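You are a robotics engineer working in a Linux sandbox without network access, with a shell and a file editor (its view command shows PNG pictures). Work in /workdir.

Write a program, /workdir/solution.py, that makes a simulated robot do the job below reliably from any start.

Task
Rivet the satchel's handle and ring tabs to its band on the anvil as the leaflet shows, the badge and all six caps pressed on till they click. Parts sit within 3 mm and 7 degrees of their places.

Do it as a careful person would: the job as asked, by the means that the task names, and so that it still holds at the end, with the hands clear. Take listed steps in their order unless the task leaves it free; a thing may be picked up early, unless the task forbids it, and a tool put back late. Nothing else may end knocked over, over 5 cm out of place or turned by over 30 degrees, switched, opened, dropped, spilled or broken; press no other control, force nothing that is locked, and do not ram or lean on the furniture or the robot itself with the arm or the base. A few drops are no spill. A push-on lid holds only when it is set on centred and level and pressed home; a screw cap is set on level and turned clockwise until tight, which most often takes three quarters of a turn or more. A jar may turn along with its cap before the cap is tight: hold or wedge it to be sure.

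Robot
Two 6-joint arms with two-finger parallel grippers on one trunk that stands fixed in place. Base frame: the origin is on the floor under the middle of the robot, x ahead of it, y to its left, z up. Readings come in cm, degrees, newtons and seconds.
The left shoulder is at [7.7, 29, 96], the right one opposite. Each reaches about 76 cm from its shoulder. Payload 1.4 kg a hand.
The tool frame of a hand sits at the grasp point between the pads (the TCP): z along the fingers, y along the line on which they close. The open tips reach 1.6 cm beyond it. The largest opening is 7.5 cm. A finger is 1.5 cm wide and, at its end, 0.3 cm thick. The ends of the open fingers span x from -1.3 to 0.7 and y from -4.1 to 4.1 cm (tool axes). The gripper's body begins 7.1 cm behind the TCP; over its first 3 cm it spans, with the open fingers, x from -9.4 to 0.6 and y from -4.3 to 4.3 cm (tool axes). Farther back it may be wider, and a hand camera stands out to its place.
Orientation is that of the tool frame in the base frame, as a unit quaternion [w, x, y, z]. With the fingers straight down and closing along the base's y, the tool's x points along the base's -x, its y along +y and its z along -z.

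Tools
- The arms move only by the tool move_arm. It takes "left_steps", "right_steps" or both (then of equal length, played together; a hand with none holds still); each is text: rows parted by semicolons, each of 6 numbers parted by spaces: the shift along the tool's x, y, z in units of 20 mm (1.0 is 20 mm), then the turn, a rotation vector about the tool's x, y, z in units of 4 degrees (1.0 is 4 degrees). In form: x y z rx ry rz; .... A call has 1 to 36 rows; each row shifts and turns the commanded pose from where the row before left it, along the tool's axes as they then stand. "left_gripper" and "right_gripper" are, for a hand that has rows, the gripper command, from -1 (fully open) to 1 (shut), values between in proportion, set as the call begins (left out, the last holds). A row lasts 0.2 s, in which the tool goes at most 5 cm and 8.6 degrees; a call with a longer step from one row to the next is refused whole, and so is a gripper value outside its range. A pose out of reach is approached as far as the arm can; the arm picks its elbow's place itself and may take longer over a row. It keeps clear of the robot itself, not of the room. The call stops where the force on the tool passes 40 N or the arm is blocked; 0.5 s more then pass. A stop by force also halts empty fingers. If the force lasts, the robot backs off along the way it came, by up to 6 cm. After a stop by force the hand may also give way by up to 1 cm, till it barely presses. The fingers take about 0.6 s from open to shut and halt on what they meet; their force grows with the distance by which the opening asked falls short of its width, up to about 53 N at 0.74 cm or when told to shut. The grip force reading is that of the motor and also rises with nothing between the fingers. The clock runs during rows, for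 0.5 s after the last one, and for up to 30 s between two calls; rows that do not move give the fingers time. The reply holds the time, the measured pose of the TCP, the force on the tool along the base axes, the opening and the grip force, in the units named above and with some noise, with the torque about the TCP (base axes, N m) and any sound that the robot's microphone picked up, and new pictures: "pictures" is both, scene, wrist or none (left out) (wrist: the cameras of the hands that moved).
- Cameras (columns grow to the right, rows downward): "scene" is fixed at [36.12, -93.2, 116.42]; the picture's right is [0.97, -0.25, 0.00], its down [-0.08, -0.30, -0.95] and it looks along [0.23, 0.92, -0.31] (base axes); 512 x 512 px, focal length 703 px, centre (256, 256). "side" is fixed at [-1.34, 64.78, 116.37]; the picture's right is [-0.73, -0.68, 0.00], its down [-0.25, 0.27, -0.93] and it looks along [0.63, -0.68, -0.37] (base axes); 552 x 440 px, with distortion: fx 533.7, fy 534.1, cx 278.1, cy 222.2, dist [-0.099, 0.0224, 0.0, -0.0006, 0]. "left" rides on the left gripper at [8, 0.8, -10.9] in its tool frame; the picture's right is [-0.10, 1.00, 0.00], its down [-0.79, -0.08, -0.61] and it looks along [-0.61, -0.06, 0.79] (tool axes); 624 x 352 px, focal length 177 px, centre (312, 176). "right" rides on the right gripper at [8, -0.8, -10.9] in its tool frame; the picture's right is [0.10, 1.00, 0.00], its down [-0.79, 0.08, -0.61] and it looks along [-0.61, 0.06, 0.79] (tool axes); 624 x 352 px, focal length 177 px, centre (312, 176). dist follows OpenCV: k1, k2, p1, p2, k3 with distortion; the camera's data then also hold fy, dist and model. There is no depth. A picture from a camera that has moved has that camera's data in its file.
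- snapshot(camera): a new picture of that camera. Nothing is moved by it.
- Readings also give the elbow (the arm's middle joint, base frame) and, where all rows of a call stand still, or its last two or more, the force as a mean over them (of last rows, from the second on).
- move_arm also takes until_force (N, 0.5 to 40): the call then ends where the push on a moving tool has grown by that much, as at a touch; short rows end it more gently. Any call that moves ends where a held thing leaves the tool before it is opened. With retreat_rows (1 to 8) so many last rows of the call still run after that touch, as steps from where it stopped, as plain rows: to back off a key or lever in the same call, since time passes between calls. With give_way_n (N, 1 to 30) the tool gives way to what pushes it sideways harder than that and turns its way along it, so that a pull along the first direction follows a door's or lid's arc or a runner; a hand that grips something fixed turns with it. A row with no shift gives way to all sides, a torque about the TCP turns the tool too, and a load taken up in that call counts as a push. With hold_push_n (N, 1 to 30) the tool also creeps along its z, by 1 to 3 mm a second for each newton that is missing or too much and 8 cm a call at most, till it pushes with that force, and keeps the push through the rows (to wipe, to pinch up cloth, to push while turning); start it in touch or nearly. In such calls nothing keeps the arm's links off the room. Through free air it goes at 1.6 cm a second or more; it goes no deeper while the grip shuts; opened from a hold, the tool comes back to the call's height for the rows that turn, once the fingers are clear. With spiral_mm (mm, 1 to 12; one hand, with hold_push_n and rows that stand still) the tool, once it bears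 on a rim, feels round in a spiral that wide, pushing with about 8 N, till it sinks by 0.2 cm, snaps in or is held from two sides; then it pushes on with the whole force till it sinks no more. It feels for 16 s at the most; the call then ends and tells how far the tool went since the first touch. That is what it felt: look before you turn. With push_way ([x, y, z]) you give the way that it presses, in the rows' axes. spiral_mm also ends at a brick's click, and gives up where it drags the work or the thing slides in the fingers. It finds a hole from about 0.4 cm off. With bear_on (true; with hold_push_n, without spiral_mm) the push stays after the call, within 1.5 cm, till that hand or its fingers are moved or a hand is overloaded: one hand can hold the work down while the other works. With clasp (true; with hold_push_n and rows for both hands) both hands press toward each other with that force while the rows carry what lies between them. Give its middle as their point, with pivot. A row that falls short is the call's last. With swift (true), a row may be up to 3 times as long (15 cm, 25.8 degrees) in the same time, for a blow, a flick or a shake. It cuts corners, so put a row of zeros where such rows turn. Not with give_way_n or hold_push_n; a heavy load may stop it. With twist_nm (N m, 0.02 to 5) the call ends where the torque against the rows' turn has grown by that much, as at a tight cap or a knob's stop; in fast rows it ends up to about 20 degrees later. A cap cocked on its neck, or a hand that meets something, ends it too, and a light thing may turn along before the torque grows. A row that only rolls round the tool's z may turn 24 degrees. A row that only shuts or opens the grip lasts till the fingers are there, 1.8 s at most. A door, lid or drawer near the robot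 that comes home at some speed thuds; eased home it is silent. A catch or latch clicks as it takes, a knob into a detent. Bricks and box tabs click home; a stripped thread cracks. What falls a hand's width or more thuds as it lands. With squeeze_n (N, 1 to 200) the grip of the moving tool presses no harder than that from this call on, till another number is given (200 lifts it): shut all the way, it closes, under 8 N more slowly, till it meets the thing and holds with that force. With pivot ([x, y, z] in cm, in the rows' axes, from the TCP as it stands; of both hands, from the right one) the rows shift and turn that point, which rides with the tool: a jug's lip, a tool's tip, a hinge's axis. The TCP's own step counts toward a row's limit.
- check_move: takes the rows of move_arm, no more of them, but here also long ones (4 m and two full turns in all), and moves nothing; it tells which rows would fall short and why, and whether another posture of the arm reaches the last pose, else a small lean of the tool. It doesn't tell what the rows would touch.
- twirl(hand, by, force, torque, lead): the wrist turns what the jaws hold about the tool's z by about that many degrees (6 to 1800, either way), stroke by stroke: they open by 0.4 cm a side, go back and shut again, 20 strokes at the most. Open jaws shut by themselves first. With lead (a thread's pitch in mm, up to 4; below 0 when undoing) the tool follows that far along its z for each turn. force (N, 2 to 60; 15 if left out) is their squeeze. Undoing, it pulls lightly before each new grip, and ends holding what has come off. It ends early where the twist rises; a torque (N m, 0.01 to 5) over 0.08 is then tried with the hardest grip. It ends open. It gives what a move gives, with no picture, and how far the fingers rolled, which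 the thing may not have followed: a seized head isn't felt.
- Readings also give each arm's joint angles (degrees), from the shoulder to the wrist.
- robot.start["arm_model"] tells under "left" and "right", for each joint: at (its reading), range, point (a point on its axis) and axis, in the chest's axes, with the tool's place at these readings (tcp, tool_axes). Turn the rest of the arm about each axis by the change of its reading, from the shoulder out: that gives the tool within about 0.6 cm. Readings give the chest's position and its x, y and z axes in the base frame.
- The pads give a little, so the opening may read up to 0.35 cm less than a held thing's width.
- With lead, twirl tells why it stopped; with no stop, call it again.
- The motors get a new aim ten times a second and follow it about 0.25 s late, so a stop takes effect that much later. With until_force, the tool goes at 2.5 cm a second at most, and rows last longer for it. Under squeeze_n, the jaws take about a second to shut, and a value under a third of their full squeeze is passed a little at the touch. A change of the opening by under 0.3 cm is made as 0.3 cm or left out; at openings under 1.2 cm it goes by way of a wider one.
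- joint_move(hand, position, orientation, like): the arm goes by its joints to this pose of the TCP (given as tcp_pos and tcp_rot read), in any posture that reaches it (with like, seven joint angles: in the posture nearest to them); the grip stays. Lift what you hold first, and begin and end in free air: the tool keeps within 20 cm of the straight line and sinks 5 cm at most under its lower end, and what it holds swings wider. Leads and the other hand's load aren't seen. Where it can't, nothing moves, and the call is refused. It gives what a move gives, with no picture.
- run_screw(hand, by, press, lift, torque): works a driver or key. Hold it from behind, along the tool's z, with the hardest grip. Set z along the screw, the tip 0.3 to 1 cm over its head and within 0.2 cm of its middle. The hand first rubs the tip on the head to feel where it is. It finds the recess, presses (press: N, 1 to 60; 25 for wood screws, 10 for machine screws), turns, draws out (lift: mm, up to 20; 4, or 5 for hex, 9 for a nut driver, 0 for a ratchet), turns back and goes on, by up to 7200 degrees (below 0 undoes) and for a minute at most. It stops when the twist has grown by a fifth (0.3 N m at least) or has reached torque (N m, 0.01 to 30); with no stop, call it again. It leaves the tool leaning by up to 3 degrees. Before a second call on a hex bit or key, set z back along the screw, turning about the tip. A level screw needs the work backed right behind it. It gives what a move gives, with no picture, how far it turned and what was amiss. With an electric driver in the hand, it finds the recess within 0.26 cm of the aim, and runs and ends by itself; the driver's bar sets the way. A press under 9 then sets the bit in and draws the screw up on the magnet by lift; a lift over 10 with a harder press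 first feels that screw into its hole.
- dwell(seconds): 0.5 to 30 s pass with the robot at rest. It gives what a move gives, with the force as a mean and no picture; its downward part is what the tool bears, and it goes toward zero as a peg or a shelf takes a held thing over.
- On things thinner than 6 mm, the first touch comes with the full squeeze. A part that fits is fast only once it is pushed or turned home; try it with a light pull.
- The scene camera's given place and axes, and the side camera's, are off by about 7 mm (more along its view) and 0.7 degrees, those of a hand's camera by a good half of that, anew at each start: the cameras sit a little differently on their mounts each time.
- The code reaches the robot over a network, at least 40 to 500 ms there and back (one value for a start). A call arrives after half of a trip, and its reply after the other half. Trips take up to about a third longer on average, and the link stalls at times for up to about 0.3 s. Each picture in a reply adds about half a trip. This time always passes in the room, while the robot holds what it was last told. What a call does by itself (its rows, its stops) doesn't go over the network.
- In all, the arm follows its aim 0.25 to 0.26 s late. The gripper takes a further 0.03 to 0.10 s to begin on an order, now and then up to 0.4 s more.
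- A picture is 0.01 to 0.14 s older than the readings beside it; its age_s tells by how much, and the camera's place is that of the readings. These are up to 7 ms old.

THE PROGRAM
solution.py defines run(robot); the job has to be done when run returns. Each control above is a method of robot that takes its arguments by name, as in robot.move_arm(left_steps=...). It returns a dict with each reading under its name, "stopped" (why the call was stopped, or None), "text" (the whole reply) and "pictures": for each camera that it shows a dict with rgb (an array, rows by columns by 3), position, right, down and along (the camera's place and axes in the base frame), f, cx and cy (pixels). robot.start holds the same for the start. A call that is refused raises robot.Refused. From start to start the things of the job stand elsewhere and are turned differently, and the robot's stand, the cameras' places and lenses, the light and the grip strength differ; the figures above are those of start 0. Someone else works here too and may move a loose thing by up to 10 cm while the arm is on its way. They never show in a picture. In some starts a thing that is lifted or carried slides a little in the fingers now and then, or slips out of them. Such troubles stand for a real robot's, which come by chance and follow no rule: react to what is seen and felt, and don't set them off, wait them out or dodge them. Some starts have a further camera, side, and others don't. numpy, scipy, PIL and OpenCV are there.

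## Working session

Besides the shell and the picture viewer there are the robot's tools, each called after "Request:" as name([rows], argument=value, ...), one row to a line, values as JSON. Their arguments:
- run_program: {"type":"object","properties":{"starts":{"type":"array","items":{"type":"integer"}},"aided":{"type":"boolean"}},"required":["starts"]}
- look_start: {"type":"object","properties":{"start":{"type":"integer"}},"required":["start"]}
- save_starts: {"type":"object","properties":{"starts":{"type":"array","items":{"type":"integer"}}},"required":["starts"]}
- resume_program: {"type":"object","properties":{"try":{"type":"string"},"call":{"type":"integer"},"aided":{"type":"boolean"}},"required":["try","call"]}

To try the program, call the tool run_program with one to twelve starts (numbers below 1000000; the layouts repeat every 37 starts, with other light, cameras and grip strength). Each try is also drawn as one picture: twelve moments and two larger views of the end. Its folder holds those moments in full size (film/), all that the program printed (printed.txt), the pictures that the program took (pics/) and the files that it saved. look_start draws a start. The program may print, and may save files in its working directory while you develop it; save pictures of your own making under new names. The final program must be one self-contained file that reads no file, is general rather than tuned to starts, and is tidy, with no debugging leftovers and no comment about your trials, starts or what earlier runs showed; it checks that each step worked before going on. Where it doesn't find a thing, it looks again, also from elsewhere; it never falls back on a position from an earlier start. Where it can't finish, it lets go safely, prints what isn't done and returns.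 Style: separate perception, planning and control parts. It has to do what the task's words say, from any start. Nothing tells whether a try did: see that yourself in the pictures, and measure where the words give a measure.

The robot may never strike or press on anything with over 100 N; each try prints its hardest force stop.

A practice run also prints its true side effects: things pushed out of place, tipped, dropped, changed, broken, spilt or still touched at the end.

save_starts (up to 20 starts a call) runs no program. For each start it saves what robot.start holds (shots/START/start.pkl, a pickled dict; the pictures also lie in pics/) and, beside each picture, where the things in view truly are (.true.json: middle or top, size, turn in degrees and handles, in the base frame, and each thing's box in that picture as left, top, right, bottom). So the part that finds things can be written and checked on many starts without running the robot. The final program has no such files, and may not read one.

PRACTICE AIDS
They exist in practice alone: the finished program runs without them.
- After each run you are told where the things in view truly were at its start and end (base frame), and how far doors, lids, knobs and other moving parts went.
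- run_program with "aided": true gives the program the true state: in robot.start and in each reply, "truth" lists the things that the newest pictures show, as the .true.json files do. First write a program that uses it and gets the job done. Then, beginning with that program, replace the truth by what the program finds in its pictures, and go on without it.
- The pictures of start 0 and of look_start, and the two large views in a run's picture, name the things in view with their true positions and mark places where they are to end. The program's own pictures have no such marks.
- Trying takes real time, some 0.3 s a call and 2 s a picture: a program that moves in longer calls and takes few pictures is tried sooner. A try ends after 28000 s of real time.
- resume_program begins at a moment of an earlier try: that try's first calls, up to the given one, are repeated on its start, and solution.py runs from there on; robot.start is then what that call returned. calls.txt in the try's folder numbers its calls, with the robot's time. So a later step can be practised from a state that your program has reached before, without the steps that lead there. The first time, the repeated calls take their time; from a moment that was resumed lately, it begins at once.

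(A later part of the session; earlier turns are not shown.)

```bash
cd /workdir && cat src/50_hands.py
```

```text
class Astray(Trouble):
    """Parts are not where, or not what, they were thought to be."""

    def __init__(self, bodies, place):
        super().__init__("a %s is not where it should be" % bodies[0].shape.name)
        self.bodies, self.place = bodies, place


class Hands:
    """Takes parts up and sets them down, with the pictures guiding the arms."""

    SQUEEZE, TOUCH = 30, 3.6  # the forces of a grip and of a dab, in N

    def __init__(self, robot):
        self.arms = {hand: Arm(robot, hand) for hand in ("right", "left")}
        self.arm = self.arms["left"]
        self.scene = self.planner = self.watch = None
        self.held = self.transfer = self.width = None
        self.hold = None  # the pose of the held part in the tool frame since it last slid

    @property
    def snaps(self):
        return sum(arm.snaps for arm in self.arms.values())

    def headroom(self):
        """The height above which the way is free, and the corners of the hand and its load."""
        floor = TABLE + 10 if self.scene is None else max(self.scene.top(), TABLE + 4) + 2
        load = [apply(self.held.pose, self.held.shape.corners)] if self.held else []
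        return floor, np.vstack([gripper(LOOKING).corners, *load])

    def go(self, target, **options):
        self.arm.travel(target, *self.headroom(), **options)

    def park(self):
        self.go(station(self.arm.eye, *PARKED))

    def use(self, eye):
        """Makes this eye's arm the working one, and takes the other out of its way."""
        if self.arm.eye is not eye:
            self.park()
        self.arm = self.arms[eye.hand]
        return self.arm

    def can_go(self, eye, *targets):
        return self.use(eye).can_travel(targets, *self.headroom())

    def first_possible(self, transfers):
        """The first of the transfers that the robot would let its arm make, or None."""
        refused = []
        for transfer in itertools.takewhile(lambda _: len(refused) < 40, itertools.islice(transfers, 400)):
            targets = np.array([transfer.start, transfer.goal]) @ transfer.grasp.fingers
            if all(eye is not transfer.eye or abs(targets - other)[:, :3, :3].max() > 0.2
                   or abs(targets - other).max() > 3 for eye, other in refused):
                if self.can_go(transfer.eye, *targets):
                    return transfer
                refused.append((transfer.eye, targets))
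        return None

    def tour(self):
        """Views of the whole table from well above it."""
        views = []
        for arm in self.arms.values():
            self.use(arm.eye)
            for stop in TOUR:
                self.go(station(arm.eye, *stop), rest=4, opening=7.5, look=True)
                views.append(arm.view())
        return views

    def see(self, trust=1.0):
        view = self.watch.add(self.arm.view())
        self.arm.drift = self.arm.drift + trust * (view.slack - self.arm.drift)
        keep(view, self)  #D
        return view

    def visit(self, target, unsure=(), **options):
        """Goes to the target and has a first look from there."""
        self.go(target, look=True, **options)
        self.watch = Watch(self.scene, unsure)
        return self.see()

    def look_round(self, place, count, unsure=()):
        """Up to so many near views of a place, from different sides."""
        views, self.watch = [], Watch(self.scene, unsure)
        for _ in range(count):
            options = heapq.merge(*(self.planner.view_poses(arm.eye, place, views, 3 * (arm is not self.arm))
                                    for arm in self.arms.values()), key=lambda option: option[0])
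            for _, eye, target in itertools.islice(options, 30):
                if self.can_go(eye, target):
                    self.go(target, opening=LOOKING, look=True)
                    views.append(self.see())
                    break
        return views

    def pick(self, body, transfer):
        arm, grasp = self.use(transfer.eye), transfer.grasp
        body.pose = transfer.start

        def above(height):
            return shifted(body.pose @ grasp.fingers, height * Z)

        def gap():
            return clearance(gripper(round(grasp.opening, 1)), above(0), self.scene.standing(body))

        planned_gap = gap()
        views = [self.visit(above(3), [body], opening=grasp.opening)]
        match = refind(body, views, self.scene.bodies())
        if body.shape in ROUND: print('  gold %.2f' % gold_match(body, views), describe(reidentify(body, views, self.scene.standing(body))))  #D
        print(' seen q %.2f' % match, twist_between(transfer.start, body.pose), body.fits, TR(arm, body))  #D
        if match < 0.4 and len(trace(views[0], body, 1, self.scene.bodies()).points) > 7:
            raise Astray([body], transfer.start[:3, 3])
        arm.reach(above(2), 1)
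        arm.reach(above(1.2), 0.6, look=True)
        views.append(self.see())
        match = refine(body, views, self.scene.bodies(), (2, 1.5))
        if gap() < min(0.05, planned_gap - 0.08):
            raise Trouble("there is no room for the fingers at the %s" % body.shape.name)
        arm.reach(above(0.5), 0.5)
        arm.reach(above(0), 0.4)
        miss = arm.settle(above(0), 0.12)
        print(' at grasp q %.2f' % match, 'err', twist_between(above(0), arm.fingers), arm.force)  #D
        if miss > 0.5:
            raise Trouble("the fingers do not get down to the %s" % body.shape.name)
        arm.grip(0, self.SQUEEZE, look=True)
        print(' shut w %.2f of %.2f' % (arm.opening, grasp.width), said(arm))  #D
        if not 0.75 * grasp.width - 0.1 < arm.opening < grasp.width + 0.3:
            arm.grip(grasp.opening)
            raise Astray([body], body.place)
        view = self.see()
        if body in self.scene.loose:
            body.berth = body.pose
        held = inverse(view.fingers) @ body.pose
        body.pose, body.holder = shifted(held, -apply(held, grasp.point_in_part)[1] * Y), arm.eye
        self.held, self.hold, self.transfer, self.width = body, body.pose, transfer, arm.opening
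        self.check_hold(view)
        self.hold = body.pose
        arm.lift(2.5)
        self.check_grip()

    def check_grip(self):
        """Makes sure that the part is still between the fingers."""
        if self.arm.opening < 0.5 * self.width:
            body, self.held = self.held, None
            print('LOST', body.shape.name, self.arm.opening, self.arm.fingers[:3, 3], said(self.arm), TR(self.arm, body))  #D
            raise Astray([body], self.arm.fingers[:3, 3])

    def check_hold(self, view):
        """Finds how the part sits between the fingers; tells whether it has slid there."""
        self.check_grip()
        body = self.held
        body.pose = self.hold
        track(body, view, self.scene.bodies())
        print('  in hand', body.fits, twist_between(self.hold, body.pose), 'w', self.arm.opening, terr(self.arm, body, view))  #D
        slid = norm(apply(body.pose, body.shape.outermost) - apply(self.hold, body.shape.outermost)).max() > 0.15
        if slid:
            self.hold = body.pose
        return slid

    def carrying(self, goal):
        """The pose of the fingers that brings the held part to the goal."""
        body, transfer = self.held, self.transfer
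        fingers = goal @ inverse(body.pose)
        if body.shape in ROUND:
            spin = turn_of(transfer.goal @ transfer.grasp.fingers @ inverse(fingers)) @ goal[:3, 2]
            fingers = goal @ pose(turn=spin * Z) @ inverse(body.pose)
        return fingers

    def carry(self, aside=0 * Z):
        """Brings the held part to well above its goal."""
        self.check_hold(self.visit(self.carrying(shifted(self.transfer.goal, 3 * Z + aside))))

    def come_down(self, goal, height):
        """Brings the held part down to this height over goal() in short steps, learning the arm's lag."""
        for step, extra in enumerate((1.0, 0.6, 0.3, 0.0)):
            self.arm.reach(self.carrying(shifted(goal(), (height + extra) * Z)), max(1 / (step + 1), 0.4), look=step == 2)
            if step == 2:
                self.check_hold(self.see())

    def dab(self, goal, gain, sink=0.0):
        """Sets the held part down lightly at the goal, or as much lower as it may sink, and learns
        this share of the miss; tells whether the part came to rest there as it is held."""
        arm, target = self.arm, self.carrying(goal)
        smooth = arm.touch(shifted(target, -sink * Z), goal[:3, 3], self.TOUCH - 4.5 * sink, 0.3 + sink, look=True)
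        miss = twist_between(target, arm.fingers)
        arm.allow_for(gain * miss * smooth)
        self.watch = Watch(self.scene)
        slid = self.check_hold(self.see(0.5))
        print('   dab', miss[:3], 'seen', twist_between(goal, VV[-1].fingers @ self.held.pose), 'h %.2f' % self.height(), arm.force.round(1), *said(arm))  #D
        return smooth and norm(miss[:2]) < 0.6 and not (slid and self.held.shape.radius < 2.2)

    def height(self):
        """How high the held part is by the joints' readings alone, which tell small changes best."""
        return apply(self.arm.eye.fingers(self.arm.joints), self.hold[:3, 3])[2]

    def count_level(self, level):
        """Counts the held part as slid along the line of sight until it is at this height; a picture
        tells least how far off it is."""
        fingers, body = self.arm.fingers, self.held
        rise = level - apply(fingers, body.place)[2]
        ray = unit(apply(fingers, body.place) - (fingers @ inverse(self.arm.eye.grip))[:3, 3])
        shift = ray * np.clip(rise, -0.6, 0.6) * ray[2] / (ray[2] ** 2 + 0.17)
        self.hold = body.pose = shifted(body.pose, (*shift[:2], rise) @ fingers[:3, :3])
        print('   levelled', shift, terr(self.arm, self.held, VV[-1]))  #D

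    def feel_round(self, entry, sink, has_entered, first):
        """Dabs along a stretch of a spiral round entry(); tells whether the held part has entered."""
        for attempt in range(first, first + 8):
            offset = 0.035 * np.sqrt(attempt) * np.array([np.cos(2.4 * attempt), np.sin(2.4 * attempt), 0])
            if not self.dab(shifted(entry(), offset), max(0.25, 0.6 / (1 + 0.5 * (attempt - first))), sink):
                break
            if has_entered():
                print('  DABS', self.held.shape.name, self.arm.hand, attempt + 1)  #D
                return True
        return False

    def thread(self, entry, ends):
        """Feels for the posts' tips at entry() until these ends of the held part are well over them."""
        def has_entered():
            errors = apply(self.arm.fingers @ self.held.pose, ends) - apply(entry(), ends)
            print('    ends', errors.ravel())  #D
            return errors[:, 2].max() < -0.25

        for first in range(0, 32, 8):
            self.come_down(entry, 0.4)
            if self.feel_round(entry, 0.45, has_entered, first):
                return
        raise Trouble("the %s does not go over its posts" % self.held.shape.name)

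    def insert(self, entry, depth):
        """Feels for entry() until the held part sinks by about this depth. A dab beside the entry
        tells first how high the part stands when it has missed."""
        place = entry()[:3, 3]
        outward = unit((place - self.arm.kinematics.base) * [1, 1, 0])
        beside = 0.45 * outward * (1 if outward @ (self.scene.anvil.place - place) > 0.5 else -1)
        for first in range(0, 32, 8):
            self.come_down(lambda: shifted(entry(), beside), 0.4)
            if self.dab(shifted(entry(), beside), 0.6):
                self.count_level(place[2])
                rim = self.height()
                if first == 0 and self.held.shape is BADGE: badge_map(self, entry, rim)  #D
                if self.feel_round(entry, depth + 0.05, lambda: 0.55 < (rim - self.height()) / depth < 2, first):
                    return
        raise Trouble("the %s does not go into its place" % self.held.shape.name)

    def press_held(self):
        """Presses the held part on where it stands, harder each time; tells whether it has snapped."""
        arm = self.arm
        target = arm.fingers
        for force in FORCES:
            snapped = arm.press(target, apply(target, self.held.place), force)
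            moved = twist_between(target, arm.fingers)
            if snapped or arm.reply["stopped"] or norm(moved[:3]) > 0.5:
                break
        print('  SNAPHELD', self.held.shape.name, snapped, force, 'tilt %.0f' % angle_between(target[:3, 2], -Z), 'r %.0f' % norm((target[:3, 3] - arm.kinematics.base)[:2]), 'w', arm.opening, moved)  #D
        return snapped

    def let_go(self):
        arm, body = self.arm, self.held
        body.pose, body.holder, self.held = arm.fingers @ body.pose, None, None
        arm.reach(shifted(arm.fingers, 0.1 * Z), opening=self.width + 0.9, rest=3)
        arm.lift(3)

    def set_down(self):
        """Lets the held part go at its goal, where that needs no fitting."""
        body, goal = self.held, self.transfer.goal
        self.come_down(lambda: goal, 0.1)
        self.arm.settle(self.carrying(shifted(goal, 0.05 * Z)), 0.4, 0.06, 4)
        self.let_go()
        body.pose = levelled(body.pose, goal)

    def press_home(self, body):
        """Presses on a part with the fingertips, harder each time; tells whether it has snapped."""
        push = self.first_possible(self.planner.transfers(body.pose, [body.pose], pushes_on(body.shape),
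                                                          self.scene.standing(body)))
        if push is None:
            raise Trouble("no hand gets at the %s" % body.shape.name)
        arm = self.arm
        print('PUSH', plan_text(body, push), 'r %.0f' % norm((body.place - arm.kinematics.base)[:2]))  #D

        def above(height):
            return shifted(push.goal @ push.grasp.fingers, body.place - push.goal[:3, 3] + height * Z)

        self.visit(above(2.5), opening=0.35, squeeze_n=200)
        for step, height in enumerate((1.6, 1.1, 0.7)):
            arm.reach(above(height), 1 / (step + 1), look=step == 1)
            if step == 1:
                self.see()
        top = body.place + body.shape.corners[:, 2].max() * Z
        for _ in range(6):
            arm.touch(above(0), top, self.TOUCH)
            error = twist_between(above(0), arm.fingers)
            print('   on top', error[:3], arm.force, arm.opening)  #D
            if norm(error[:2]) < 0.15:
                break
            arm.allow_for(0.5 * error)
        target = shifted(above(0), error[:3])
        for force in FORCES:
            snapped = arm.press(target, top, force)
            if snapped or arm.reply["stopped"] or norm(twist_between(target, arm.fingers)[:3]) > 0.35:
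                break
        print('  SNAP', body.shape.name, snapped, force)  #D
        arm.lift(2.5)
        return snapped
```

```bash
cd /workdir && cat src/60_job.py dev/harness.py dev/dbg.py
```

```text
# =============================================================================================
# The job
# =============================================================================================

POST_TIP = POST_LENGTH - DIMPLE_DEPTH  # above the anvil's top


class Job:
    """Fills the slots in the leaflet's order, and checks each step before the next."""

    PATIENCE = 14  # tries and recoveries for one step

    def __init__(self, robot):
        self.hands = Hands(robot)
        self.snaps = 0  # how many had been heard when the last step was done
        self.steps = leaflet_steps()
        self.slots = [slot for step in self.steps for slot in step]
        self.scene = self.planner = None

    # ---- Knowing where the parts are

    def survey(self):
        views = self.hands.tour()
        self.scene = self.hands.scene = read_scene(views)
        self.planner = self.hands.planner = Planner(self.scene, [arm.eye for arm in self.hands.arms.values()])
        for place in self.planner.sweep_places():
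            views += self.hands.look_round(self.planner.lookout(place), 2)
        take_stock(self.scene, views)
        recalibrate(self.scene, views)
        dump(dict(sc=self.scene, V=views), 'survey.pkl'); stock(self)  #D
        if not self.complete():
            self.search(self.scene.anvil.place)
        self.examine_doubtful()

    def complete(self):
        return (all(self.scene.count(shape) >= count for shape, (count, _) in LARGE_PARTS.items())
                and self.scene.count(*ROUND) >= 2 * len(POST_PLACES))

    def search(self, place):
        """Looks for the missing parts, first round a place and then farther off, until all are found."""
        places = [place, *sorted(self.planner.sweep_places(), key=lambda other: norm(other - place))]
        views, visited = [], []
        for _ in range(len(places) + 2):
            hints = [hint for hint in self.scene.hints if all(norm((hint - spot)[:2]) > 5 for spot in visited)]
            visited.append(hints[0] if hints else places.pop(0))
            views += self.hands.look_round(self.planner.lookout(visited[-1]), 3)
            take_stock(self.scene, views)
            if self.complete() or not places:
                break
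        if not self.complete():
            take_stock(self.scene, views + self.hands.tour())
        stock(self)  #D
        self.examine_doubtful()

    def examine(self, body):
        """Looks closely at a loose post or cap, to be sure what it is and how it lies."""
        views = self.hands.look_round(apply(body.pose, body.shape.middle), 3, [body])
        self.scene.forget(body)
        if not views:
            return
        score, found = reidentify(body, views, self.scene.standing())
        print('EXAMINED', describe((0, body)), '->', describe((score, found)), TR(self.hands.arm, found))  #D
        if score > 0.5:
            found.examined = True
            self.scene.loose.append(found)

    def examine_doubtful(self):
        """Examines the fallen posts and caps, and the last found of a kind of which there seem too many."""
        for body in [body for body in self.scene.loose if body.shape in ROUND and tilt_of(body.pose) > 35]:
            if not body.examined:
                self.examine(body)
        for body in self.scene.loose[::-1]:
            if body.shape in ROUND and not body.examined and self.scene.count(body.shape) > len(POST_PLACES):
                self.examine(body)

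    # ---- Moving the parts

    def relay(self, body, transfers):
        """Moves a part to another place on the table."""
        transfer = self.hands.first_possible(transfers)
        if transfer is None:
            raise Trouble("no hand gets at a %s" % body.shape.name)
        print('RELAY', plan_text(body, transfer), 'tilt %.0f -> %.0f' % (tilt_of(body.pose), tilt_of(transfer.goal)))  #D
        self.hands.pick(body, transfer)
        self.release_slot(body)
        self.deposit()

    def deposit(self):
        """Sets the held part down at its goal on the table, and sees how it has come to rest."""
        body = self.hands.held
        self.hands.carry()
        self.hands.set_down()
        if body.shape in ROUND:
            self.examine(body)

    def put_away(self):
        """Lays the held part aside."""
        hands, transfer = self.hands, self.hands.transfer
        hands.check_grip()
        self.release_slot(hands.held)
        options = self.planner.returns(hands.held, transfer.start, [transfer.grasp])
        transfer.goal = transfer.start
        hands.transfer = hands.first_possible(option for option in options if option.eye is transfer.eye) or transfer
        self.deposit()

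    def release_slot(self, body):
        """Counts a part as loose."""
        self.scene.forget(body)
        self.scene.loose.append(body)
        for slot in self.slots:
            if slot.part is body:
                slot.part, slot.done = None, False

    def shift(self, body, goals):
        """Stands a fallen part up, or moves an upright one to where it gets to the goals more easily."""
        self.relay(body, self.planner.rightings(body) if tilt_of(body.pose) > 35 else self.planner.stopovers(body, goals))

    def clear_anvil(self):
        for _ in range(6):
            for body in self.planner.in_the_way()[:1]:
                self.shift(body, [goal for slot in self.slots if slot.shape is body.shape for goal in slot.goals(self.scene)])

    def take_for(self, slot):
        """Takes up the part that suits the slot best, after moving it about if need be."""
        goals = slot.goals(self.scene)
        for attempt in range(5):
            parts = [slot.part] if slot.part else [body for body in self.scene.loose if body.shape is slot.shape]
            upright = [body for body in parts if tilt_of(body.pose) <= 35]
            if not parts:
                self.search(self.scene.anvil.place)
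            elif not upright:
                self.shift(parts[0], goals)
            else:
                costs = self.planner.prospects([body.pose for body in upright], goals, grasps_of(slot.shape))
                upright = [upright[k] for k in np.argsort(costs)[:3]]
                options = heapq.merge(*(self.planner.deliveries(body, goals) for body in upright), key=lambda t: t.cost)
                transfer = self.hands.first_possible(options)
                if transfer is None or transfer.cost > (30 if slot.shape is BADGE else 9):
                    stopover = next(self.planner.stopovers(upright[0], goals), None)
                    if transfer is None or attempt < 2 and stopover and stopover.cost + 4 < transfer.cost:
                        self.shift(upright[0], goals)
                        continue
                body = next(body for body in upright if body.pose is transfer.start)
                print('PLAN', str(slot)[4:25], plan_text(body, transfer))  #D
                self.hands.pick(body, transfer)
                return self.release_slot(body)
        raise Trouble("no %s can be taken up" % slot.shape.name)

    def fit(self, slot):
        """Puts the held part in its slot and lets it go."""
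        hands, body, anvil = self.hands, self.hands.held, self.scene.anvil.pose

        def above(height):
            return lambda: shifted(slot.home(self.scene, hands.transfer.goal), height * Z)

        hands.carry(-2.5 * anvil[:3, 1] * (slot.shape in (STRIP, BAND)))
        if slot.shape in (POST, BADGE, CAP):
            depth = {POST: DIMPLE_DEPTH, BADGE: PIN_LENGTH - slot.proud, CAP: 0.36}[slot.shape]
            hands.insert(above(depth + 0.08 * (slot.shape is CAP)), depth)
            if slot.shape is CAP:
                hands.press_held()
        else:
            hands.thread(above(POST_TIP - slot.height), slot.ends)
            hands.arm.reach(hands.carrying(above({STRIP: 0.6, BAND: 0.4}.get(slot.shape, 0.1))()))
        hands.let_go()
        self.scene.loose.remove(body)
        self.scene.placed.append(body)
        slot.part = body

    # ---- Checking

    def look_at(self, slots):
        """Near views of the parts of neighbouring slots, or of both ends of a long one."""
        middle = np.mean([slot.along for slot in slots])
        places = [(middle, 3)] if slots[0].shape.radius < 5 else [(-9.6, 2), (9.6, 2)]
        views = [view for along, count in places for view in self.hands.look_round(
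            self.scene.on_anvil(along, slots[0].height + 0.5)[:3, 3], count, [slot.part for slot in slots])]
        if not views:
            raise Trouble("%s cannot be looked at" % slots[0])
        return views

    def inspect(self, slots, views):
        """Returns those of the slots whose parts do not sit well."""
        homes = [slot.home(self.scene, slot.part.pose) for slot in slots]
        for slot, home in zip(slots, homes):
            slot.part.pose = home
        askew, lost = [], []
        for slot, home in zip(slots, homes):
            there = measure(slot.part, home, views, self.scene.bodies())
            print(' RESULT', str(slot)[4:25], 'q %.2f' % slot.part.match, twist_between(home, slot.part.pose), TR(self.hands.arm, slot.part), 'call', self.hands.arm.robot.n)  #D
            if not there:
                lost.append(slot.part)
            elif sits_well(slot.part, home, slot.ends):
                measure_level(slot.part, home, views, self.scene.bodies())
            else:
                askew.append(slot)
        if lost:
            raise Astray(lost, homes[0][:3, 3])
        return askew

    def posts_stand(self, slot, views):
        """Whether all the posts show through the holes of this slot's part."""
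        matches = [measure_level(post.part, post.part.pose, views, self.scene.bodies()) for post in slot.anchors]
        print(' POSTS', np.array(matches))  #D
        return min(matches) > 0.3

    # ---- The steps

    def try_step(self, slots):
        """Fills the slots, or mends those whose parts do not sit well; marks them if they are done."""
        first = slots[0]
        if first.shape is STRIP:
            self.clear_anvil()
        for slot in slots:
            if slot.part is None:
                self.take_for(slot)
                self.fit(slot)
        views = self.look_at(slots)
        askew = self.inspect(slots, views)
        if first.shape is STRIP and (askew or not self.posts_stand(first, views)):
            self.relay(first.part, self.planner.returns(first.part, first.part.pose, grasps_of(STRIP)))
            raise Trouble("the strip does not go over the posts")
        if first.proud and self.hands.snaps == self.snaps and not askew:
            self.hands.press_home(first.part)
        if self.hands.snaps > self.snaps if first.proud else not askew:
            first.part.pose = shifted(first.part.pose, -first.proud * Z)
            self.snaps = self.hands.snaps
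            for slot in slots:
                slot.done = True
            print('STEP DONE', slots[0], 'call', self.hands.arm.robot.n, 'real %.0f' % (_time.time() - T0))  #D
        else:
            for slot in askew:
                self.take_for(slot)
                self.fit(slot)

    def recover(self, trouble):
        """Frees the hand, finds what has gone astray, and has bare posts checked again."""
        print('TROUBLE', trouble, 'call', self.hands.arm.robot.n)  #D
        self.hands.arm.lift(3)
        if isinstance(trouble, Astray):
            for body in trouble.bodies:
                self.release_slot(body)
                self.scene.forget(body)
        if self.hands.held:
            self.put_away()
        if not any(slot.shape is STRIP and slot.part for slot in self.slots):
            for slot in self.slots:
                slot.done = False
        if isinstance(trouble, Astray):
            self.search(trouble.place)

    def work(self):
        self.survey()
        trouble, setbacks = None, collections.Counter()
        while not all(slot.done for slot in self.slots):
            step = next(step for step in self.steps if not all(slot.done for slot in step))
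            try:
                if trouble:
                    self.recover(trouble)
                else:
                    self.try_step(step)
                trouble = None
            except Trouble as new:
                trouble = new
            setbacks[step[0]] += not step[0].done
            if setbacks[step[0]] > self.PATIENCE:
                raise trouble or Trouble("%s does not stay in its place" % step[0])

    def leave(self):
        """Lets go of what is held and takes the hands away."""
        for _ in range(3):
            with contextlib.suppress(Trouble):
                self.hands.arm.lift(3)
                if self.hands.held:
                    self.put_away()
                return self.hands.park()


def run(robot):
    robot = Recorder(robot)  #D
    job = Job(robot)
    try:
        job.work()
    except Trouble as trouble:
        print("Stopped: %s." % trouble)
    except Exception: print(_tb.format_exc())  #D
    dump(dict(job=job), 'end.pkl')  #D
    job.leave()
    for slot in job.slots:
        if not slot.done:
            print("Not done: %s." % slot)

# ---- dev harness ----
import pickle as _pk, os as _os, time as _time, traceback as _tb, glob as _glob
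np.set_printoptions(precision=2,suppress=True,linewidth=200)
LIMIT=900
class Recorder:
    def __init__(s, robot, n0=0):
        s.r = robot; s.start = robot.start; s.Refused = robot.Refused; s.n=n0
    def __getattr__(s, name):
        if name.startswith('__'): raise AttributeError(name)
        f = getattr(s.r, name)
        def call(**k):
            s.n+=1
            if s.n==LIMIT: raise RuntimeError('call limit')
            o = f(**k)
            with open('log.txt','a') as g: _b.print('##',s.n,name,{a:b for a,b in k.items() if 'steps' not in a},'\n'+o['text'],file=g)
            for l in o['text'].split('\n'):
                if l.startswith('heard'): print('    HEARD',l,'call',s.n)
            return o
        return call
def _shapes(): return {k:v for k,v in globals().items() if isinstance(v,Shape) and k.isupper()}
class _P(_pk.Pickler):
    def persistent_id(s,o):
        if isinstance(o,Shape):
            for k,v in _shapes().items():
                if v is o: return ('shape',k)
        if isinstance(o,type) and globals().get(o.__name__) is o and o.__module__==Eye.__module__: return ('class',o.__name__)
        if isinstance(o,Recorder): return ('robot',)
        if isinstance(o,np.ndarray) and o.shape[:2]==(352,624):
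            if o.dtype!=np.uint8: return ('none',)
            return ('png',id(o),cv2.imencode('.png',o)[1].tobytes())
        if isinstance(o,np.ndarray) and o.size>300000: return ('none',)
def dump(obj,f): _P(open(f,'wb')).dump(obj)
def load(f,robot=None):
    class U(_pk.Unpickler):
        def persistent_load(s,p):
            if p[0] in('shape','class'): return globals()[p[1]]
            if p[0]=='png': return cv2.imdecode(np.frombuffer(p[2],np.uint8),-1)
            return robot if p[0]=='robot' else None
    return U(open(f,'rb')).load()

def resume(robot,f):
    robot=Recorder(robot); S=load('/workdir/runs/'+f,robot); robot.n=S['n']; return robot,S
def reaching(arm,place,tilt,roll=0): return pointing(place,heading(np.asarray(place)-arm.kinematics.base),tilt)@pose(turn=roll*Z)
def tips(F,x=0.0,h=0.0): return F@pose((-x,0,-(FINGER_END-h)))
def said(a): return [l for l in a.reply['text'].split('\n') if not l.startswith(('left','right','chest','time','stops so')) or 'reach' in l]
import builtins as _b
def dprint(*a,**k):
    with open('dev.txt','a') as f: _b.print(*a,file=f,**k)

def keep(view,hands):
    VV[:]=[view]; _os.makedirs('v',exist_ok=True)
    dump(dict(v=view,sc=hands.scene,held=hands.held,truth=hands.arm.reply.get('truth')),'v/%04d.pkl'%hands.arm.robot.n)
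cv2.setNumThreads(1)
print=dprint; VV=[]
T0=_time.time(); FORCES=(20,25,29,33,36,39)
_TN={'post':'rivet post','cap':'rivet cap','strip':'stiffening strip','band':'leather band','handle':'leather handle','ring tab':'ring tab','badge':'oval badge'}
def _truth(a,b,near):
    L=[t for t in a.reply.get('truth',[]) if t['name']==_TN[b.shape.name]]
    return min(L,key=lambda t:norm(np.array(t['centre'])-near)) if L else None
def TR(a,b):
    P=b.pose if b.holder is None else a.fingers@b.pose; t=_truth(a,b,P[:3,3])
    return t and 'T %s y%d t%d'%(t['centre'],t['yaw'],t['tilt'])
def terr(a,b,v):
    P=outer_frame(v,b); m=apply(P,b.shape.middle); t=_truth(a,b,m)
    return t and 'T-est %s t%d/%d'%(np.array(t['centre'])-m,t['tilt'],tilt_of(P))
def describe(p): return '%s %s t%d %.2f'%(p[1].shape.name,p[1].place.round(1),tilt_of(p[1].pose),p[0])
def plan_text(b,t):
    G=t.start@t.grasp.fingers; E=t.goal@t.grasp.fingers
    return '%s %s->%s %s cost %.1f tilt %.0f->%.0f az %.0f->%.0f at %s'%(b.shape.name,b.place.round(1),t.goal[:3,3].round(1),t.eye.hand,t.cost,angle_between(G[:3,2],-Z),angle_between(E[:3,2],-Z),wrap(heading(G[:3,1])-90),wrap(heading(E[:3,1])-90),t.grasp.point_in_part.round(1))
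def stock(job):
    print('STOCK',*['%s(%.1f,%.1f,%.1f%s)'%(b.shape.name,*b.place,' t%d'%tilt_of(b.pose) if tilt_of(b.pose)>5 else '') for b in job.scene.loose])
def badge_map(H,entry,rim):
    rng=np.random.default_rng(1); band=[b for b in H.scene.placed if b.shape is BAND][0]
    for k in range(20):
        off=np.r_[rng.uniform(-.16,.16,2),0,0,0,rng.choice([-3,0,0,3])]*(k>3)
        ok=H.dab(nudged(entry(),off),max(.25,.6/(1+.5*k)),.21)
        v=VV[-1]; E=entry(); P=v.fingers@H.held.pose; d=twist_between(E,P); a=unit(v.fingers[:3,0]*[1,1,0]); b=np.cross(a,Z)
        print('  MAP',k,ok,'%.3f %.3f %.1f %.3f'%(d[:3]@a,d[:3]@b,d[5],H.height()-rim),'%.2f'%d[2],band.place[:2].round(2))
        if not ok: break
```

```bash
cd /workdir && sed -n '/def check_hold/,/def press_held/p' tmp/src_ctx8a/50_hands.py; sed -n '/def track/,/def best_views/p' tmp/src_ctx8a/23_find.py; cat tmp/h2.py; cat dev/sub.py dev/off.py | head -100
```

```text
    def check_hold(self, view):
        """Finds how the part sits between the fingers, also if it has slid there."""
        self.check_grip()
        before = self.held.pose  #D
        track(self.held, view, self.scene.bodies())
        print('  in hand', self.held.fits, twist_between(before, self.held.pose), 'w', self.arm.opening, terr(self.arm, self.held, view))  #D

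    def carrying(self, goal):
        """The pose of the fingers that brings the held part to the goal."""
        body, transfer = self.held, self.transfer
        fingers = goal @ inverse(body.pose)
        if body.shape in ROUND:
            spin = turn_of(transfer.goal @ transfer.grasp.fingers @ inverse(fingers)) @ goal[:3, 2]
            fingers = goal @ pose(turn=spin * Z) @ inverse(body.pose)
        return fingers

    def carry(self, aside=0 * Z):
        """Brings the held part to well above its goal."""
        self.check_hold(self.visit(self.carrying(shifted(self.transfer.goal, 3 * Z + aside))))

    def come_down(self, goal, height):
        """Brings the held part down to this height over goal() in short steps, learning the arm's lag."""
        for step, extra in enumerate((1.0, 0.6, 0.3, 0.0)):
            self.arm.reach(self.carrying(shifted(goal(), (height + extra) * Z)), max(1 / (step + 1), 0.4), look=step == 2)
            if step == 2:
                self.check_hold(self.see())

    def dab(self, goal, gain, points, sink=0.0, look=False):
        """Sets the held part down lightly at the goal, or as much lower as it may sink; returns how
        far its points then are from the goal, and learns this share of the miss."""
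        target = self.carrying(goal)
        self.arm.touch(shifted(target, -sink * Z), goal[:3, 3], self.TOUCH - 4.5 * sink, 0.3 + sink, look=look)
        self.check_grip()
        lag = self.arm.joints - self.arm.kinematics.joints(self.arm.command(target))  #D
        self.arm.allow_for(gain * twist_between(target, self.arm.fingers))
        if look:
            self.check_hold(self.see())
        errors = apply(self.arm.fingers @ self.held.pose, points) - apply(goal, points)
        print('   dab', np.unique(errors.round(2), axis=0).ravel(), self.arm.force.round(1), 'j', lag, *said(self.arm))  #D
        return errors

    def find_level(self, spot):
        """Dabs the held part on a spot of known height. A picture tells least how far off the part
        is, so it is then counted as slid along the line of sight until it is at that height."""
        rise = -self.dab(spot, 0.6, [0 * Z], look=True)[0, 2]
        fingers, body = self.arm.fingers, self.held
        ray = unit(apply(fingers, body.place) - (fingers @ inverse(self.arm.eye.grip))[:3, 3])
        shift = ray * np.clip(rise, -0.6, 0.6) * ray[2] / (ray[2] ** 2 + 0.17)
        body.pose = shifted(body.pose, (*shift[:2], rise) @ fingers[:3, :3])
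        print('   levelled', shift, terr(self.arm, self.held, VV[-1]))  #D

    def feel_for(self, entry, points, depth, sink, beside=None):
        """Dabs round entry() until these points of the held part have entered by this depth. If that
        is little, a dab beside the entry tells first how high the part stands when it has missed."""
        for first in range(0, 32, 8):
            self.come_down(lambda: shifted(entry(), 0 * X if beside is None else beside), 0.4)
            if beside is not None:
                self.find_level(shifted(entry(), beside))
            for attempt in range(first, first + 8):
                turn = 2.4 * attempt
                offset = 0.03 * np.sqrt(attempt) * np.array([np.cos(turn), np.sin(turn), 0])
                gain = max(0.25, 0.6 / (1 + 0.5 * (attempt - first)))
                if self.dab(shifted(entry(), offset), gain, points, sink, beside is None)[:, 2].max() < -depth:
                    print('  DABS', self.held.shape.name, self.arm.hand, attempt + 1)  #D
                    return
        raise Trouble("the %s does not go into its place" % self.held.shape.name)

    def press_held(self):
def track(body, view, blockers):
    """Fits the pose of a held part, also if it has slid between the fingers; returns how well that matches."""
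    def match_at(start):
        body.pose = start
        body.expect((0.1, 0.03, 0.06, 1, 2, 0) if body.shape in ROUND else (0.1, 0.03, 0.08, 0.5, 0.7, 0.5))
        return refine(body, [view], blockers, (3, 2, 1.5))

    pivot = pose((0.2, 0, FINGER_END - 0.5))
    turns = np.linspace(-1, 1, 21) * min(130 / body.shape.radius, 30) * (body.shape not in ROUND)
    poses = [pivot @ pose(turn=turn * Y) @ inverse(pivot) @ body.pose for turn in np.unique(turns)]
    return refit(body, match_at, poses, np.array([X, Z]), [view], blockers, 0.3 if body.shape in ROUND else 0.05)


def best_views(views, place, blockers, count, radius=0.55):
exec(open('/workdir/dev/off.py').read())
D=load('/workdir/tmp/H.pkl')
def opened(im,k): return cv2.morphologyEx(im,cv2.MORPH_OPEN,cv2.getStructuringElement(cv2.MORPH_ELLIPSE,(k,k))) if k else im
for r,Ss in list(D.items())[:6]:
    if r=='040_start8': continue
    v=Ss[0]['v']; b=[b for b in Ss[0]['sc'].loose if b.shape is HANDLE][0]
    hold=inverse(v.fingers)@b.pose
    for k in (0,3,5):
        o=[]
        for S in Ss:
            v=S['v']; raw=v.raw; v.raw=opened(raw,k)
            h=Body(HANDLE,hold); h.holder=v.eye; res=[]
            for sp in ((0.02,0.2,0.02,3,0.05,1),(0.1,0.2,0.08,3,0.7,1)):
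                h.pose=hold; h.expect(sp); q=refine(h,[v],[],(3,2,1.5)); t=twist_between(hold,h.pose); res.append((q,t))
            o.append('q%.2f/%.2f y%.2f r%.1f w%.1f p%.1f'%(res[0][0],res[1][0],*res[0][1][[1,3,5]],res[1][1][4])); v.raw=raw
        print(r[-11:],k,' | '.join(o))
def sub(f,a,b):
    f='/workdir/src/'+[x for x in __import__('os').listdir('/workdir/src') if x.startswith(f)][0]
    s=open(f).read(); assert s.count(a)==1,(f,a,s.count(a)); open(f,'w').write(s.replace(a,b))
import sys; sys.path.insert(0,'/workdir/dev')
from util import *
for f in sorted(glob.glob('/workdir/src/*.py')): exec(compile(open(f).read(),f,'exec'))
def getviews(run):
    L=loadlog(run); st=L[0][2]; eyes={h:Eye(h,st) for h in('left','right')}
    V=[View(eyes[h],o) for n,k,o in L[1:] for h in o.get('pictures',{}) if h in eyes]
    return L,eyes,V
def truth(k):
    T={}
    for f in glob.glob('/workdir/shots/%d/pics/*.true.json'%(k%37)):
        for t in json.load(open(f))['things']: T[(t['name'],tuple(t['centre']))]=t
    return list(T.values())
def rect(v,T,ea,eb,res,ch=None):
    A,B=np.meshgrid(np.arange(ea[0],ea[1],res)+res/2,np.arange(eb[1],eb[0],-res)-res/2)
    uv=v.project(apply(T,np.dstack([A,B,0*A])))
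    return sample(v.raw if ch is None else channel(v.raw/v.white,ch),uv,cv2.INTER_CUBIC),sample(v.clear,uv,cv2.INTER_NEAREST)
S9=[0,1,2,3,4,5,8,14,17,22,28,35]
def draw(v,bodies,s=3,box=None,blockers=(),found=True,reach=2):
    im=zoom(v.raw,s).copy(); U=[]
    for b in bodies:
        for look,P,uv,n in outline_samples(v,b,blockers):
            U.append(uv)
            for p in uv: cv2.circle(im,tuple(((p+.5)*s-.5).round().astype(int)),0 if s<6 else 1,(255,0,0),-1)
    if box is not None:
        if np.isscalar(box):
            c=np.vstack(U).mean(0) if U else v.project(outer_frame(v,bodies[0])[:3,3]); c=np.clip(c,box,[624-box,352-box]); box=(c[0]-box,c[1]-box,c[0]+box,c[1]+box)
        x0,y0,x1,y1=[int(a)*s for a in box]; im=im[y0:y1,x0:x1]
    return im
def calib(V):
    eyes=list({v.eye:0 for v in V})
    marks,S=calibrate_on_spots(V); A=Body(ANVIL,Plan(V,.25,(22,-36),(72,42)).search(*PATTERNS[ANVIL])[0][1],(1,1,.0,0,0,2))
    for r in (4,3): adjust([trace(v,A,r) for v in V],[A],tolerance=r/2)
    for r in (3,2,1.5,1.5):
        T=[trace(v,A,r,noise=1) for v in V]; adjust(S+T,[A]+marks,V,eyes,tolerance=r/3)
    return A,marks,S,T
def facing(v,o,ext,res,ch=None):
    d=unit(o-v.camera[:3,3]); a=unit(np.cross(d,Z)); b=np.cross(a,d)
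    return rect(v,frame(o,a,b,-d),(-ext,ext),(-ext,ext),res,ch)[0]
def nearest(V,p,k):
    return sorted([v for v in V if v.shows(p+np.array([[1,1,0],[-1,-1,0],[1,-1,1],[-1,1,1]])*.7).all()],key=lambda v:-v.scale(p))[:k]
def loadC(k):
    C=pickle.load(open('/workdir/tmp/C.pkl','rb'))[k]; L,eyes,V=getviews('/workdir/runs/010_start%d'%k)
    for h in eyes: eyes[h].errors=C['errors'][h]; eyes[h].grip=C['grip'][h]
    for v,s in zip(V,C['slack']): v.slack=s; v.update()
    return eyes,V,Body(ANVIL,C['anvil'],(1,1,0,0,0,2))
def tr(k,name): return [t for t in truth(k) if name in t['name']]
def blend(V,F,ea,eb,res,power=6,top=None):
    A,B=np.meshgrid(np.arange(ea[0],ea[1],res)+res/2,np.arange(eb[1],eb[0],-res)-res/2); P=apply(F,np.dstack([A,B,0*A])); tot=wt=0
    for v in V:
        uv=v.project(P); d=v.camera[:3,3]-P; w=sample(cv2.erode(v.clear,np.ones((5,5))),uv,cv2.INTER_NEAREST)*(v.scale(P)/10*np.clip(unit(d)@F[:3,2],0,1))**power*(((P-v.camera[:3,3])@v.camera[:3,2])>2)
        tot=tot+w[...,None]*sample(v.raw,uv,cv2.INTER_CUBIC)/v.white; wt=wt+w
    return tot/np.maximum(wt,1e-12)[...,None]
def ticks(im,ea,eb,res):
    im=np.ascontiguousarray(im)
    for a in range(int(np.ceil(ea[0])),int(ea[1])+1):
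        x=int((a-ea[0])/res); cv2.line(im,(x,0),(x,6 if a%5 else 14),(255,255,0))
    for b in range(int(np.ceil(eb[0])),int(eb[1])+1):
        y=int((eb[1]-b)/res); cv2.line(im,(0,y),(6 if b else 14,y),(255,255,0))
    return im
SHAPES={s.name:s for s in (ANVIL,STRIP,BAND,RACK,HANDLE,TAB,BADGE,STAND,POST,CAP,BLOCK)}
def loadB(k):
    eyes,V,A=loadC(k); C=pickle.load(open('/workdir/tmp/C.pkl','rb'))[k]
    return eyes,V,[Body(SHAPES[n],p,s) for n,p,s in C['bodies']]
def infront(v,b,sc=5): return b.shape.radius>5 or (v.shows(b.place) and v.scale(b.place)>sc and (b.place-v.camera[:3,3])@v.camera[:3,2]>3)
exec(open('/workdir/dev/harness.py').read())
print=_b.print
exec(open('/workdir/dev/dbg.py').read())
print=_b.print
```

```bash
cd /workdir && ls tmp | head -100; cat tmp/sl.py; cat tmp/b2.py; cat tmp/b3.py; df -h /workdir | tail -1; du -sh runs
```

```text
C.pkl
D.pkl
D0.pkl
H.pkl
R.pkl
a.png
a1.py
a2.py
a3.py
a4.py
a5.py
a6.py
a7.py
a8.py
a9.py
an.py
b.png
b1.py
b2.py
b3.py
drift.py
e1.py
e2.py
e3.py
fd.py
ff.py
h1.py
h2.py
kick.py
lay.py
lay.txt
lay2.py
lg.py
lg2.py
m0.png
m1.png
m2.png
m3.png
mk.py
mk2.py
o1
o1.txt
o2
o2.txt
p2.py
p3.py
p4.py
plan.py
pre.sh
res.py
s1.py
sc0.pkl
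sc1.pkl
sc14.pkl
sc17.pkl
sc2.pkl
sc22.pkl
sc28.pkl
sc3.pkl
sc35.pkl
sc4.pkl
sc5.pkl
sc8.pkl
sl.py
src_ctx4
src_ctx5a
src_ctx6a
src_ctx7a
src_ctx8a
src_ctx9a
sum.py
t.py
t1.py
t2.py
t3.py
t4.py
t5.py
t6.py
t7.py
t8.py
t9.py
trunk.pkl
v.py
exec(open('/workdir/dev/off.py').read())
# true in-hand motion of held parts between pictures
for d in sorted(sum([glob.glob('/workdir/runs/%s_start*'%r) for r in sys.argv[1:]],[])):
    L=open(d+'/dev.txt').read().split('\n'); name=None; k=0; outl=[]; n=0
    import re
    for l in L:
        if l.startswith(('PLAN','RELAY')): name=l.split()[1]; k=0; n+=1
        if l.startswith('LOST'): outl.append('LOST '+name)
        if l.startswith('  in hand') and name not in ('handle',):
            k+=1; m=re.search(r'\[(.*?)\] \[(.*?)\] w (\S+) (?:T-est \[(.*?)\] (\S+))?',l)
            tw=np.array(m[2].split(),float); te=np.array(m[4].split(),float) if m[4] else np.zeros(3)
            if k in(2,3) and (norm(tw[:3])>.2 or abs(tw[4])>3): outl.append('%s#%d q%s d%s rot%.0f dT%.2f %s'%(name,k,m[1].replace(' ',''),tw[[0,2]],tw[4],norm(te-last),m[5]))
            last=te
    print(d[-11:],n,'; '.join(outl))
exec(open('/workdir/dev/off.py').read())
ims=[]
for n in map(int,sys.argv[2:]):
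    S=load('/workdir/runs/%s/v/%04d.pkl'%(sys.argv[1],n)); v=S['v']; sc=S['sc']
    ims.append(label(draw(v,[S['held']] if S['held'] else [],s=1,blockers=sc.bodies()),n))
out(tile(ims,2))
exec(open('/workdir/dev/off.py').read())
ims=[]
for n in map(int,sys.argv[2:]):
    S=load('/workdir/runs/%s/v/%04d.pkl'%(sys.argv[1],n)); v=S['v']; sc=S['sc']; h=S['held']
    P=outer_frame(v,h)[:3,3]; near=sorted([b for b in sc.placed if b.shape is POST],key=lambda b:norm(b.place-P))[:1]
    c=v.project(P); ims.append(label(draw(v,[h]+near,s=5,blockers=[],box=(c[0]-30,c[1]-35,c[0]+30,c[1]+25)),n))
    T={k:min([t for t in S['truth'] if k in t['name']],key=lambda t:norm(np.array(t['centre'])-P),default=None) for k in ('cap','post')}
    print(n,'est',P,near and near[0].place,[(t['centre'],t['tilt']) for t in T.values() if t])
out(tile(ims,4))
/dev/vda        252G  9.5G   72G  12% /
7.5G	runs
```

```bash
cd /workdir && ls runs/042_start16/v | tr '\n' ' ' | tail -c 400; echo; grep -n "PLAN\|TROUBLE\|STEP DONE\|DABS\|SNAP" runs/042_start16/dev.txt | tail -30
```

```text
pkl 0785.pkl 0787.pkl 0788.pkl 0798.pkl 0801.pkl 0804.pkl 0806.pkl 0808.pkl 0819.pkl 0821.pkl 0824.pkl 0827.pkl 0829.pkl 0832.pkl 0834.pkl 0837.pkl 0839.pkl 0841.pkl 0843.pkl 0846.pkl 0848.pkl 0851.pkl 0853.pkl 0856.pkl 0858.pkl 0861.pkl 0863.pkl 0866.pkl 0868.pkl 0871.pkl 0874.pkl 0879.pkl 0881.pkl 0884.pkl 0887.pkl 0889.pkl 0893.pkl 0895.pkl 0898.pkl 0903.pkl 0906.pkl 0911.pkl 0913.pkl 0916.pkl 
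431:  DABS ring tab left 1
433:STEP DONE the ring tab at 12.1 cm from the anvil's middle call 509 real 2589
441:PLAN ring tab at -12.1 cm  ring tab [26.9  9.7 74. ]->[36.7 -8.5 77.1] right cost 0.1 tilt 5->5 az -0->-0 at [1.6 0.1 1.7]
451:  DABS ring tab right 1
453:STEP DONE the ring tab at -12.1 cm from the anvil's middle call 556 real 2726
454:PLAN handle at 0.0 cm from handle [48.7  5.1 74. ]->[36.8  3.6 77.1] left cost 0.2 tilt 12->12 az -79->-90 at [-0.2 -0.1  3.6]
467:  DABS handle left 2
469:STEP DONE the handle at 0.0 cm from the anvil's middle call 584 real 2878
470:PLAN cap at 12.1 cm from t cap [30.9 -4.4 74.1]->[36.9 15.7 77.6] left cost 1.6 tilt 0->0 az -105->-75 at [-0.1 -0.3  0.1]
531:  DABS cap left 21
534:  SNAPHELD cap True 20 tilt 1 r 34 w 1.09 [-0.02 -0.07 -0.11 -0.32 -0.04 -0.03]
536:STEP DONE the cap at 12.1 cm from the anvil's middle call 640 real 3338
537:PLAN cap at 9.6 cm from th cap [27.3 -7.9 74.1]->[36.9 13.2 77.6] left cost 1.6 tilt 5->5 az -45->-45 at [ 0.2 -0.2  0.2]
550:  DABS cap left 1
553:  SNAPHELD cap True 20 tilt 5 r 35 w 1.12 [-0.02 -0.01 -0.12 -0.23  0.35  0.15]
555:STEP DONE the cap at 9.6 cm from the anvil's middle call 666 real 3483
556:PLAN cap at 7.5 cm from th cap [ 48.9 -23.6  74.1]->[36.9 11.1 77.6] right cost 1.9 tilt 20->20 az -30->45 at [ 0.3 -0.2  0.4]
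609:TROUBLE the cap does not go into its place call 715
613:PLAN cap at 7.5 cm from th cap [ 48.7 -23.3  74. ]->[36.9 11.1 77.6] right cost 2.2 tilt 20->20 az -30->45 at [ 0.3 -0.2  0.4]
654:  DABS cap right 13
657:  SNAPHELD cap True 20 tilt 19 r 51 w 1.09 [-0.06 -0.04 -0.13 -0.03  0.13 -0.09]
659:STEP DONE the cap at 7.5 cm from the anvil's middle call 773 real 4644
660:PLAN cap at -7.5 cm from t cap [54.9  9.5 74. ]->[36.7 -3.9 77.6] left cost 3.2 tilt 40->40 az -15->-75 at [ 0.3 -0.1  0.6]
673:  DABS cap left 1
680:  SNAPHELD cap False 39 tilt 41 r 45 w 1.09 [-0.   -0.02  0.01 -0.6   0.23 -0.31]
690:  SNAP cap False 20
692:TROUBLE a cap is not where it should be call 824
698:PLAN cap at -7.5 cm from t cap [56.8  8.  74.1]->[36.7 -3.9 77.6] left cost 5.7 tilt 40->40 az -0->-90 at [0.3 0.  0.6]
717:TROUBLE the cap does not go into its place call 868
721:PLAN cap at -7.5 cm from t cap [56.6  8.1 74.1]->[36.7 -3.9 77.6] left cost 5.3 tilt 40->40 az 0->-90 at [0.3 0.  0.6]
```

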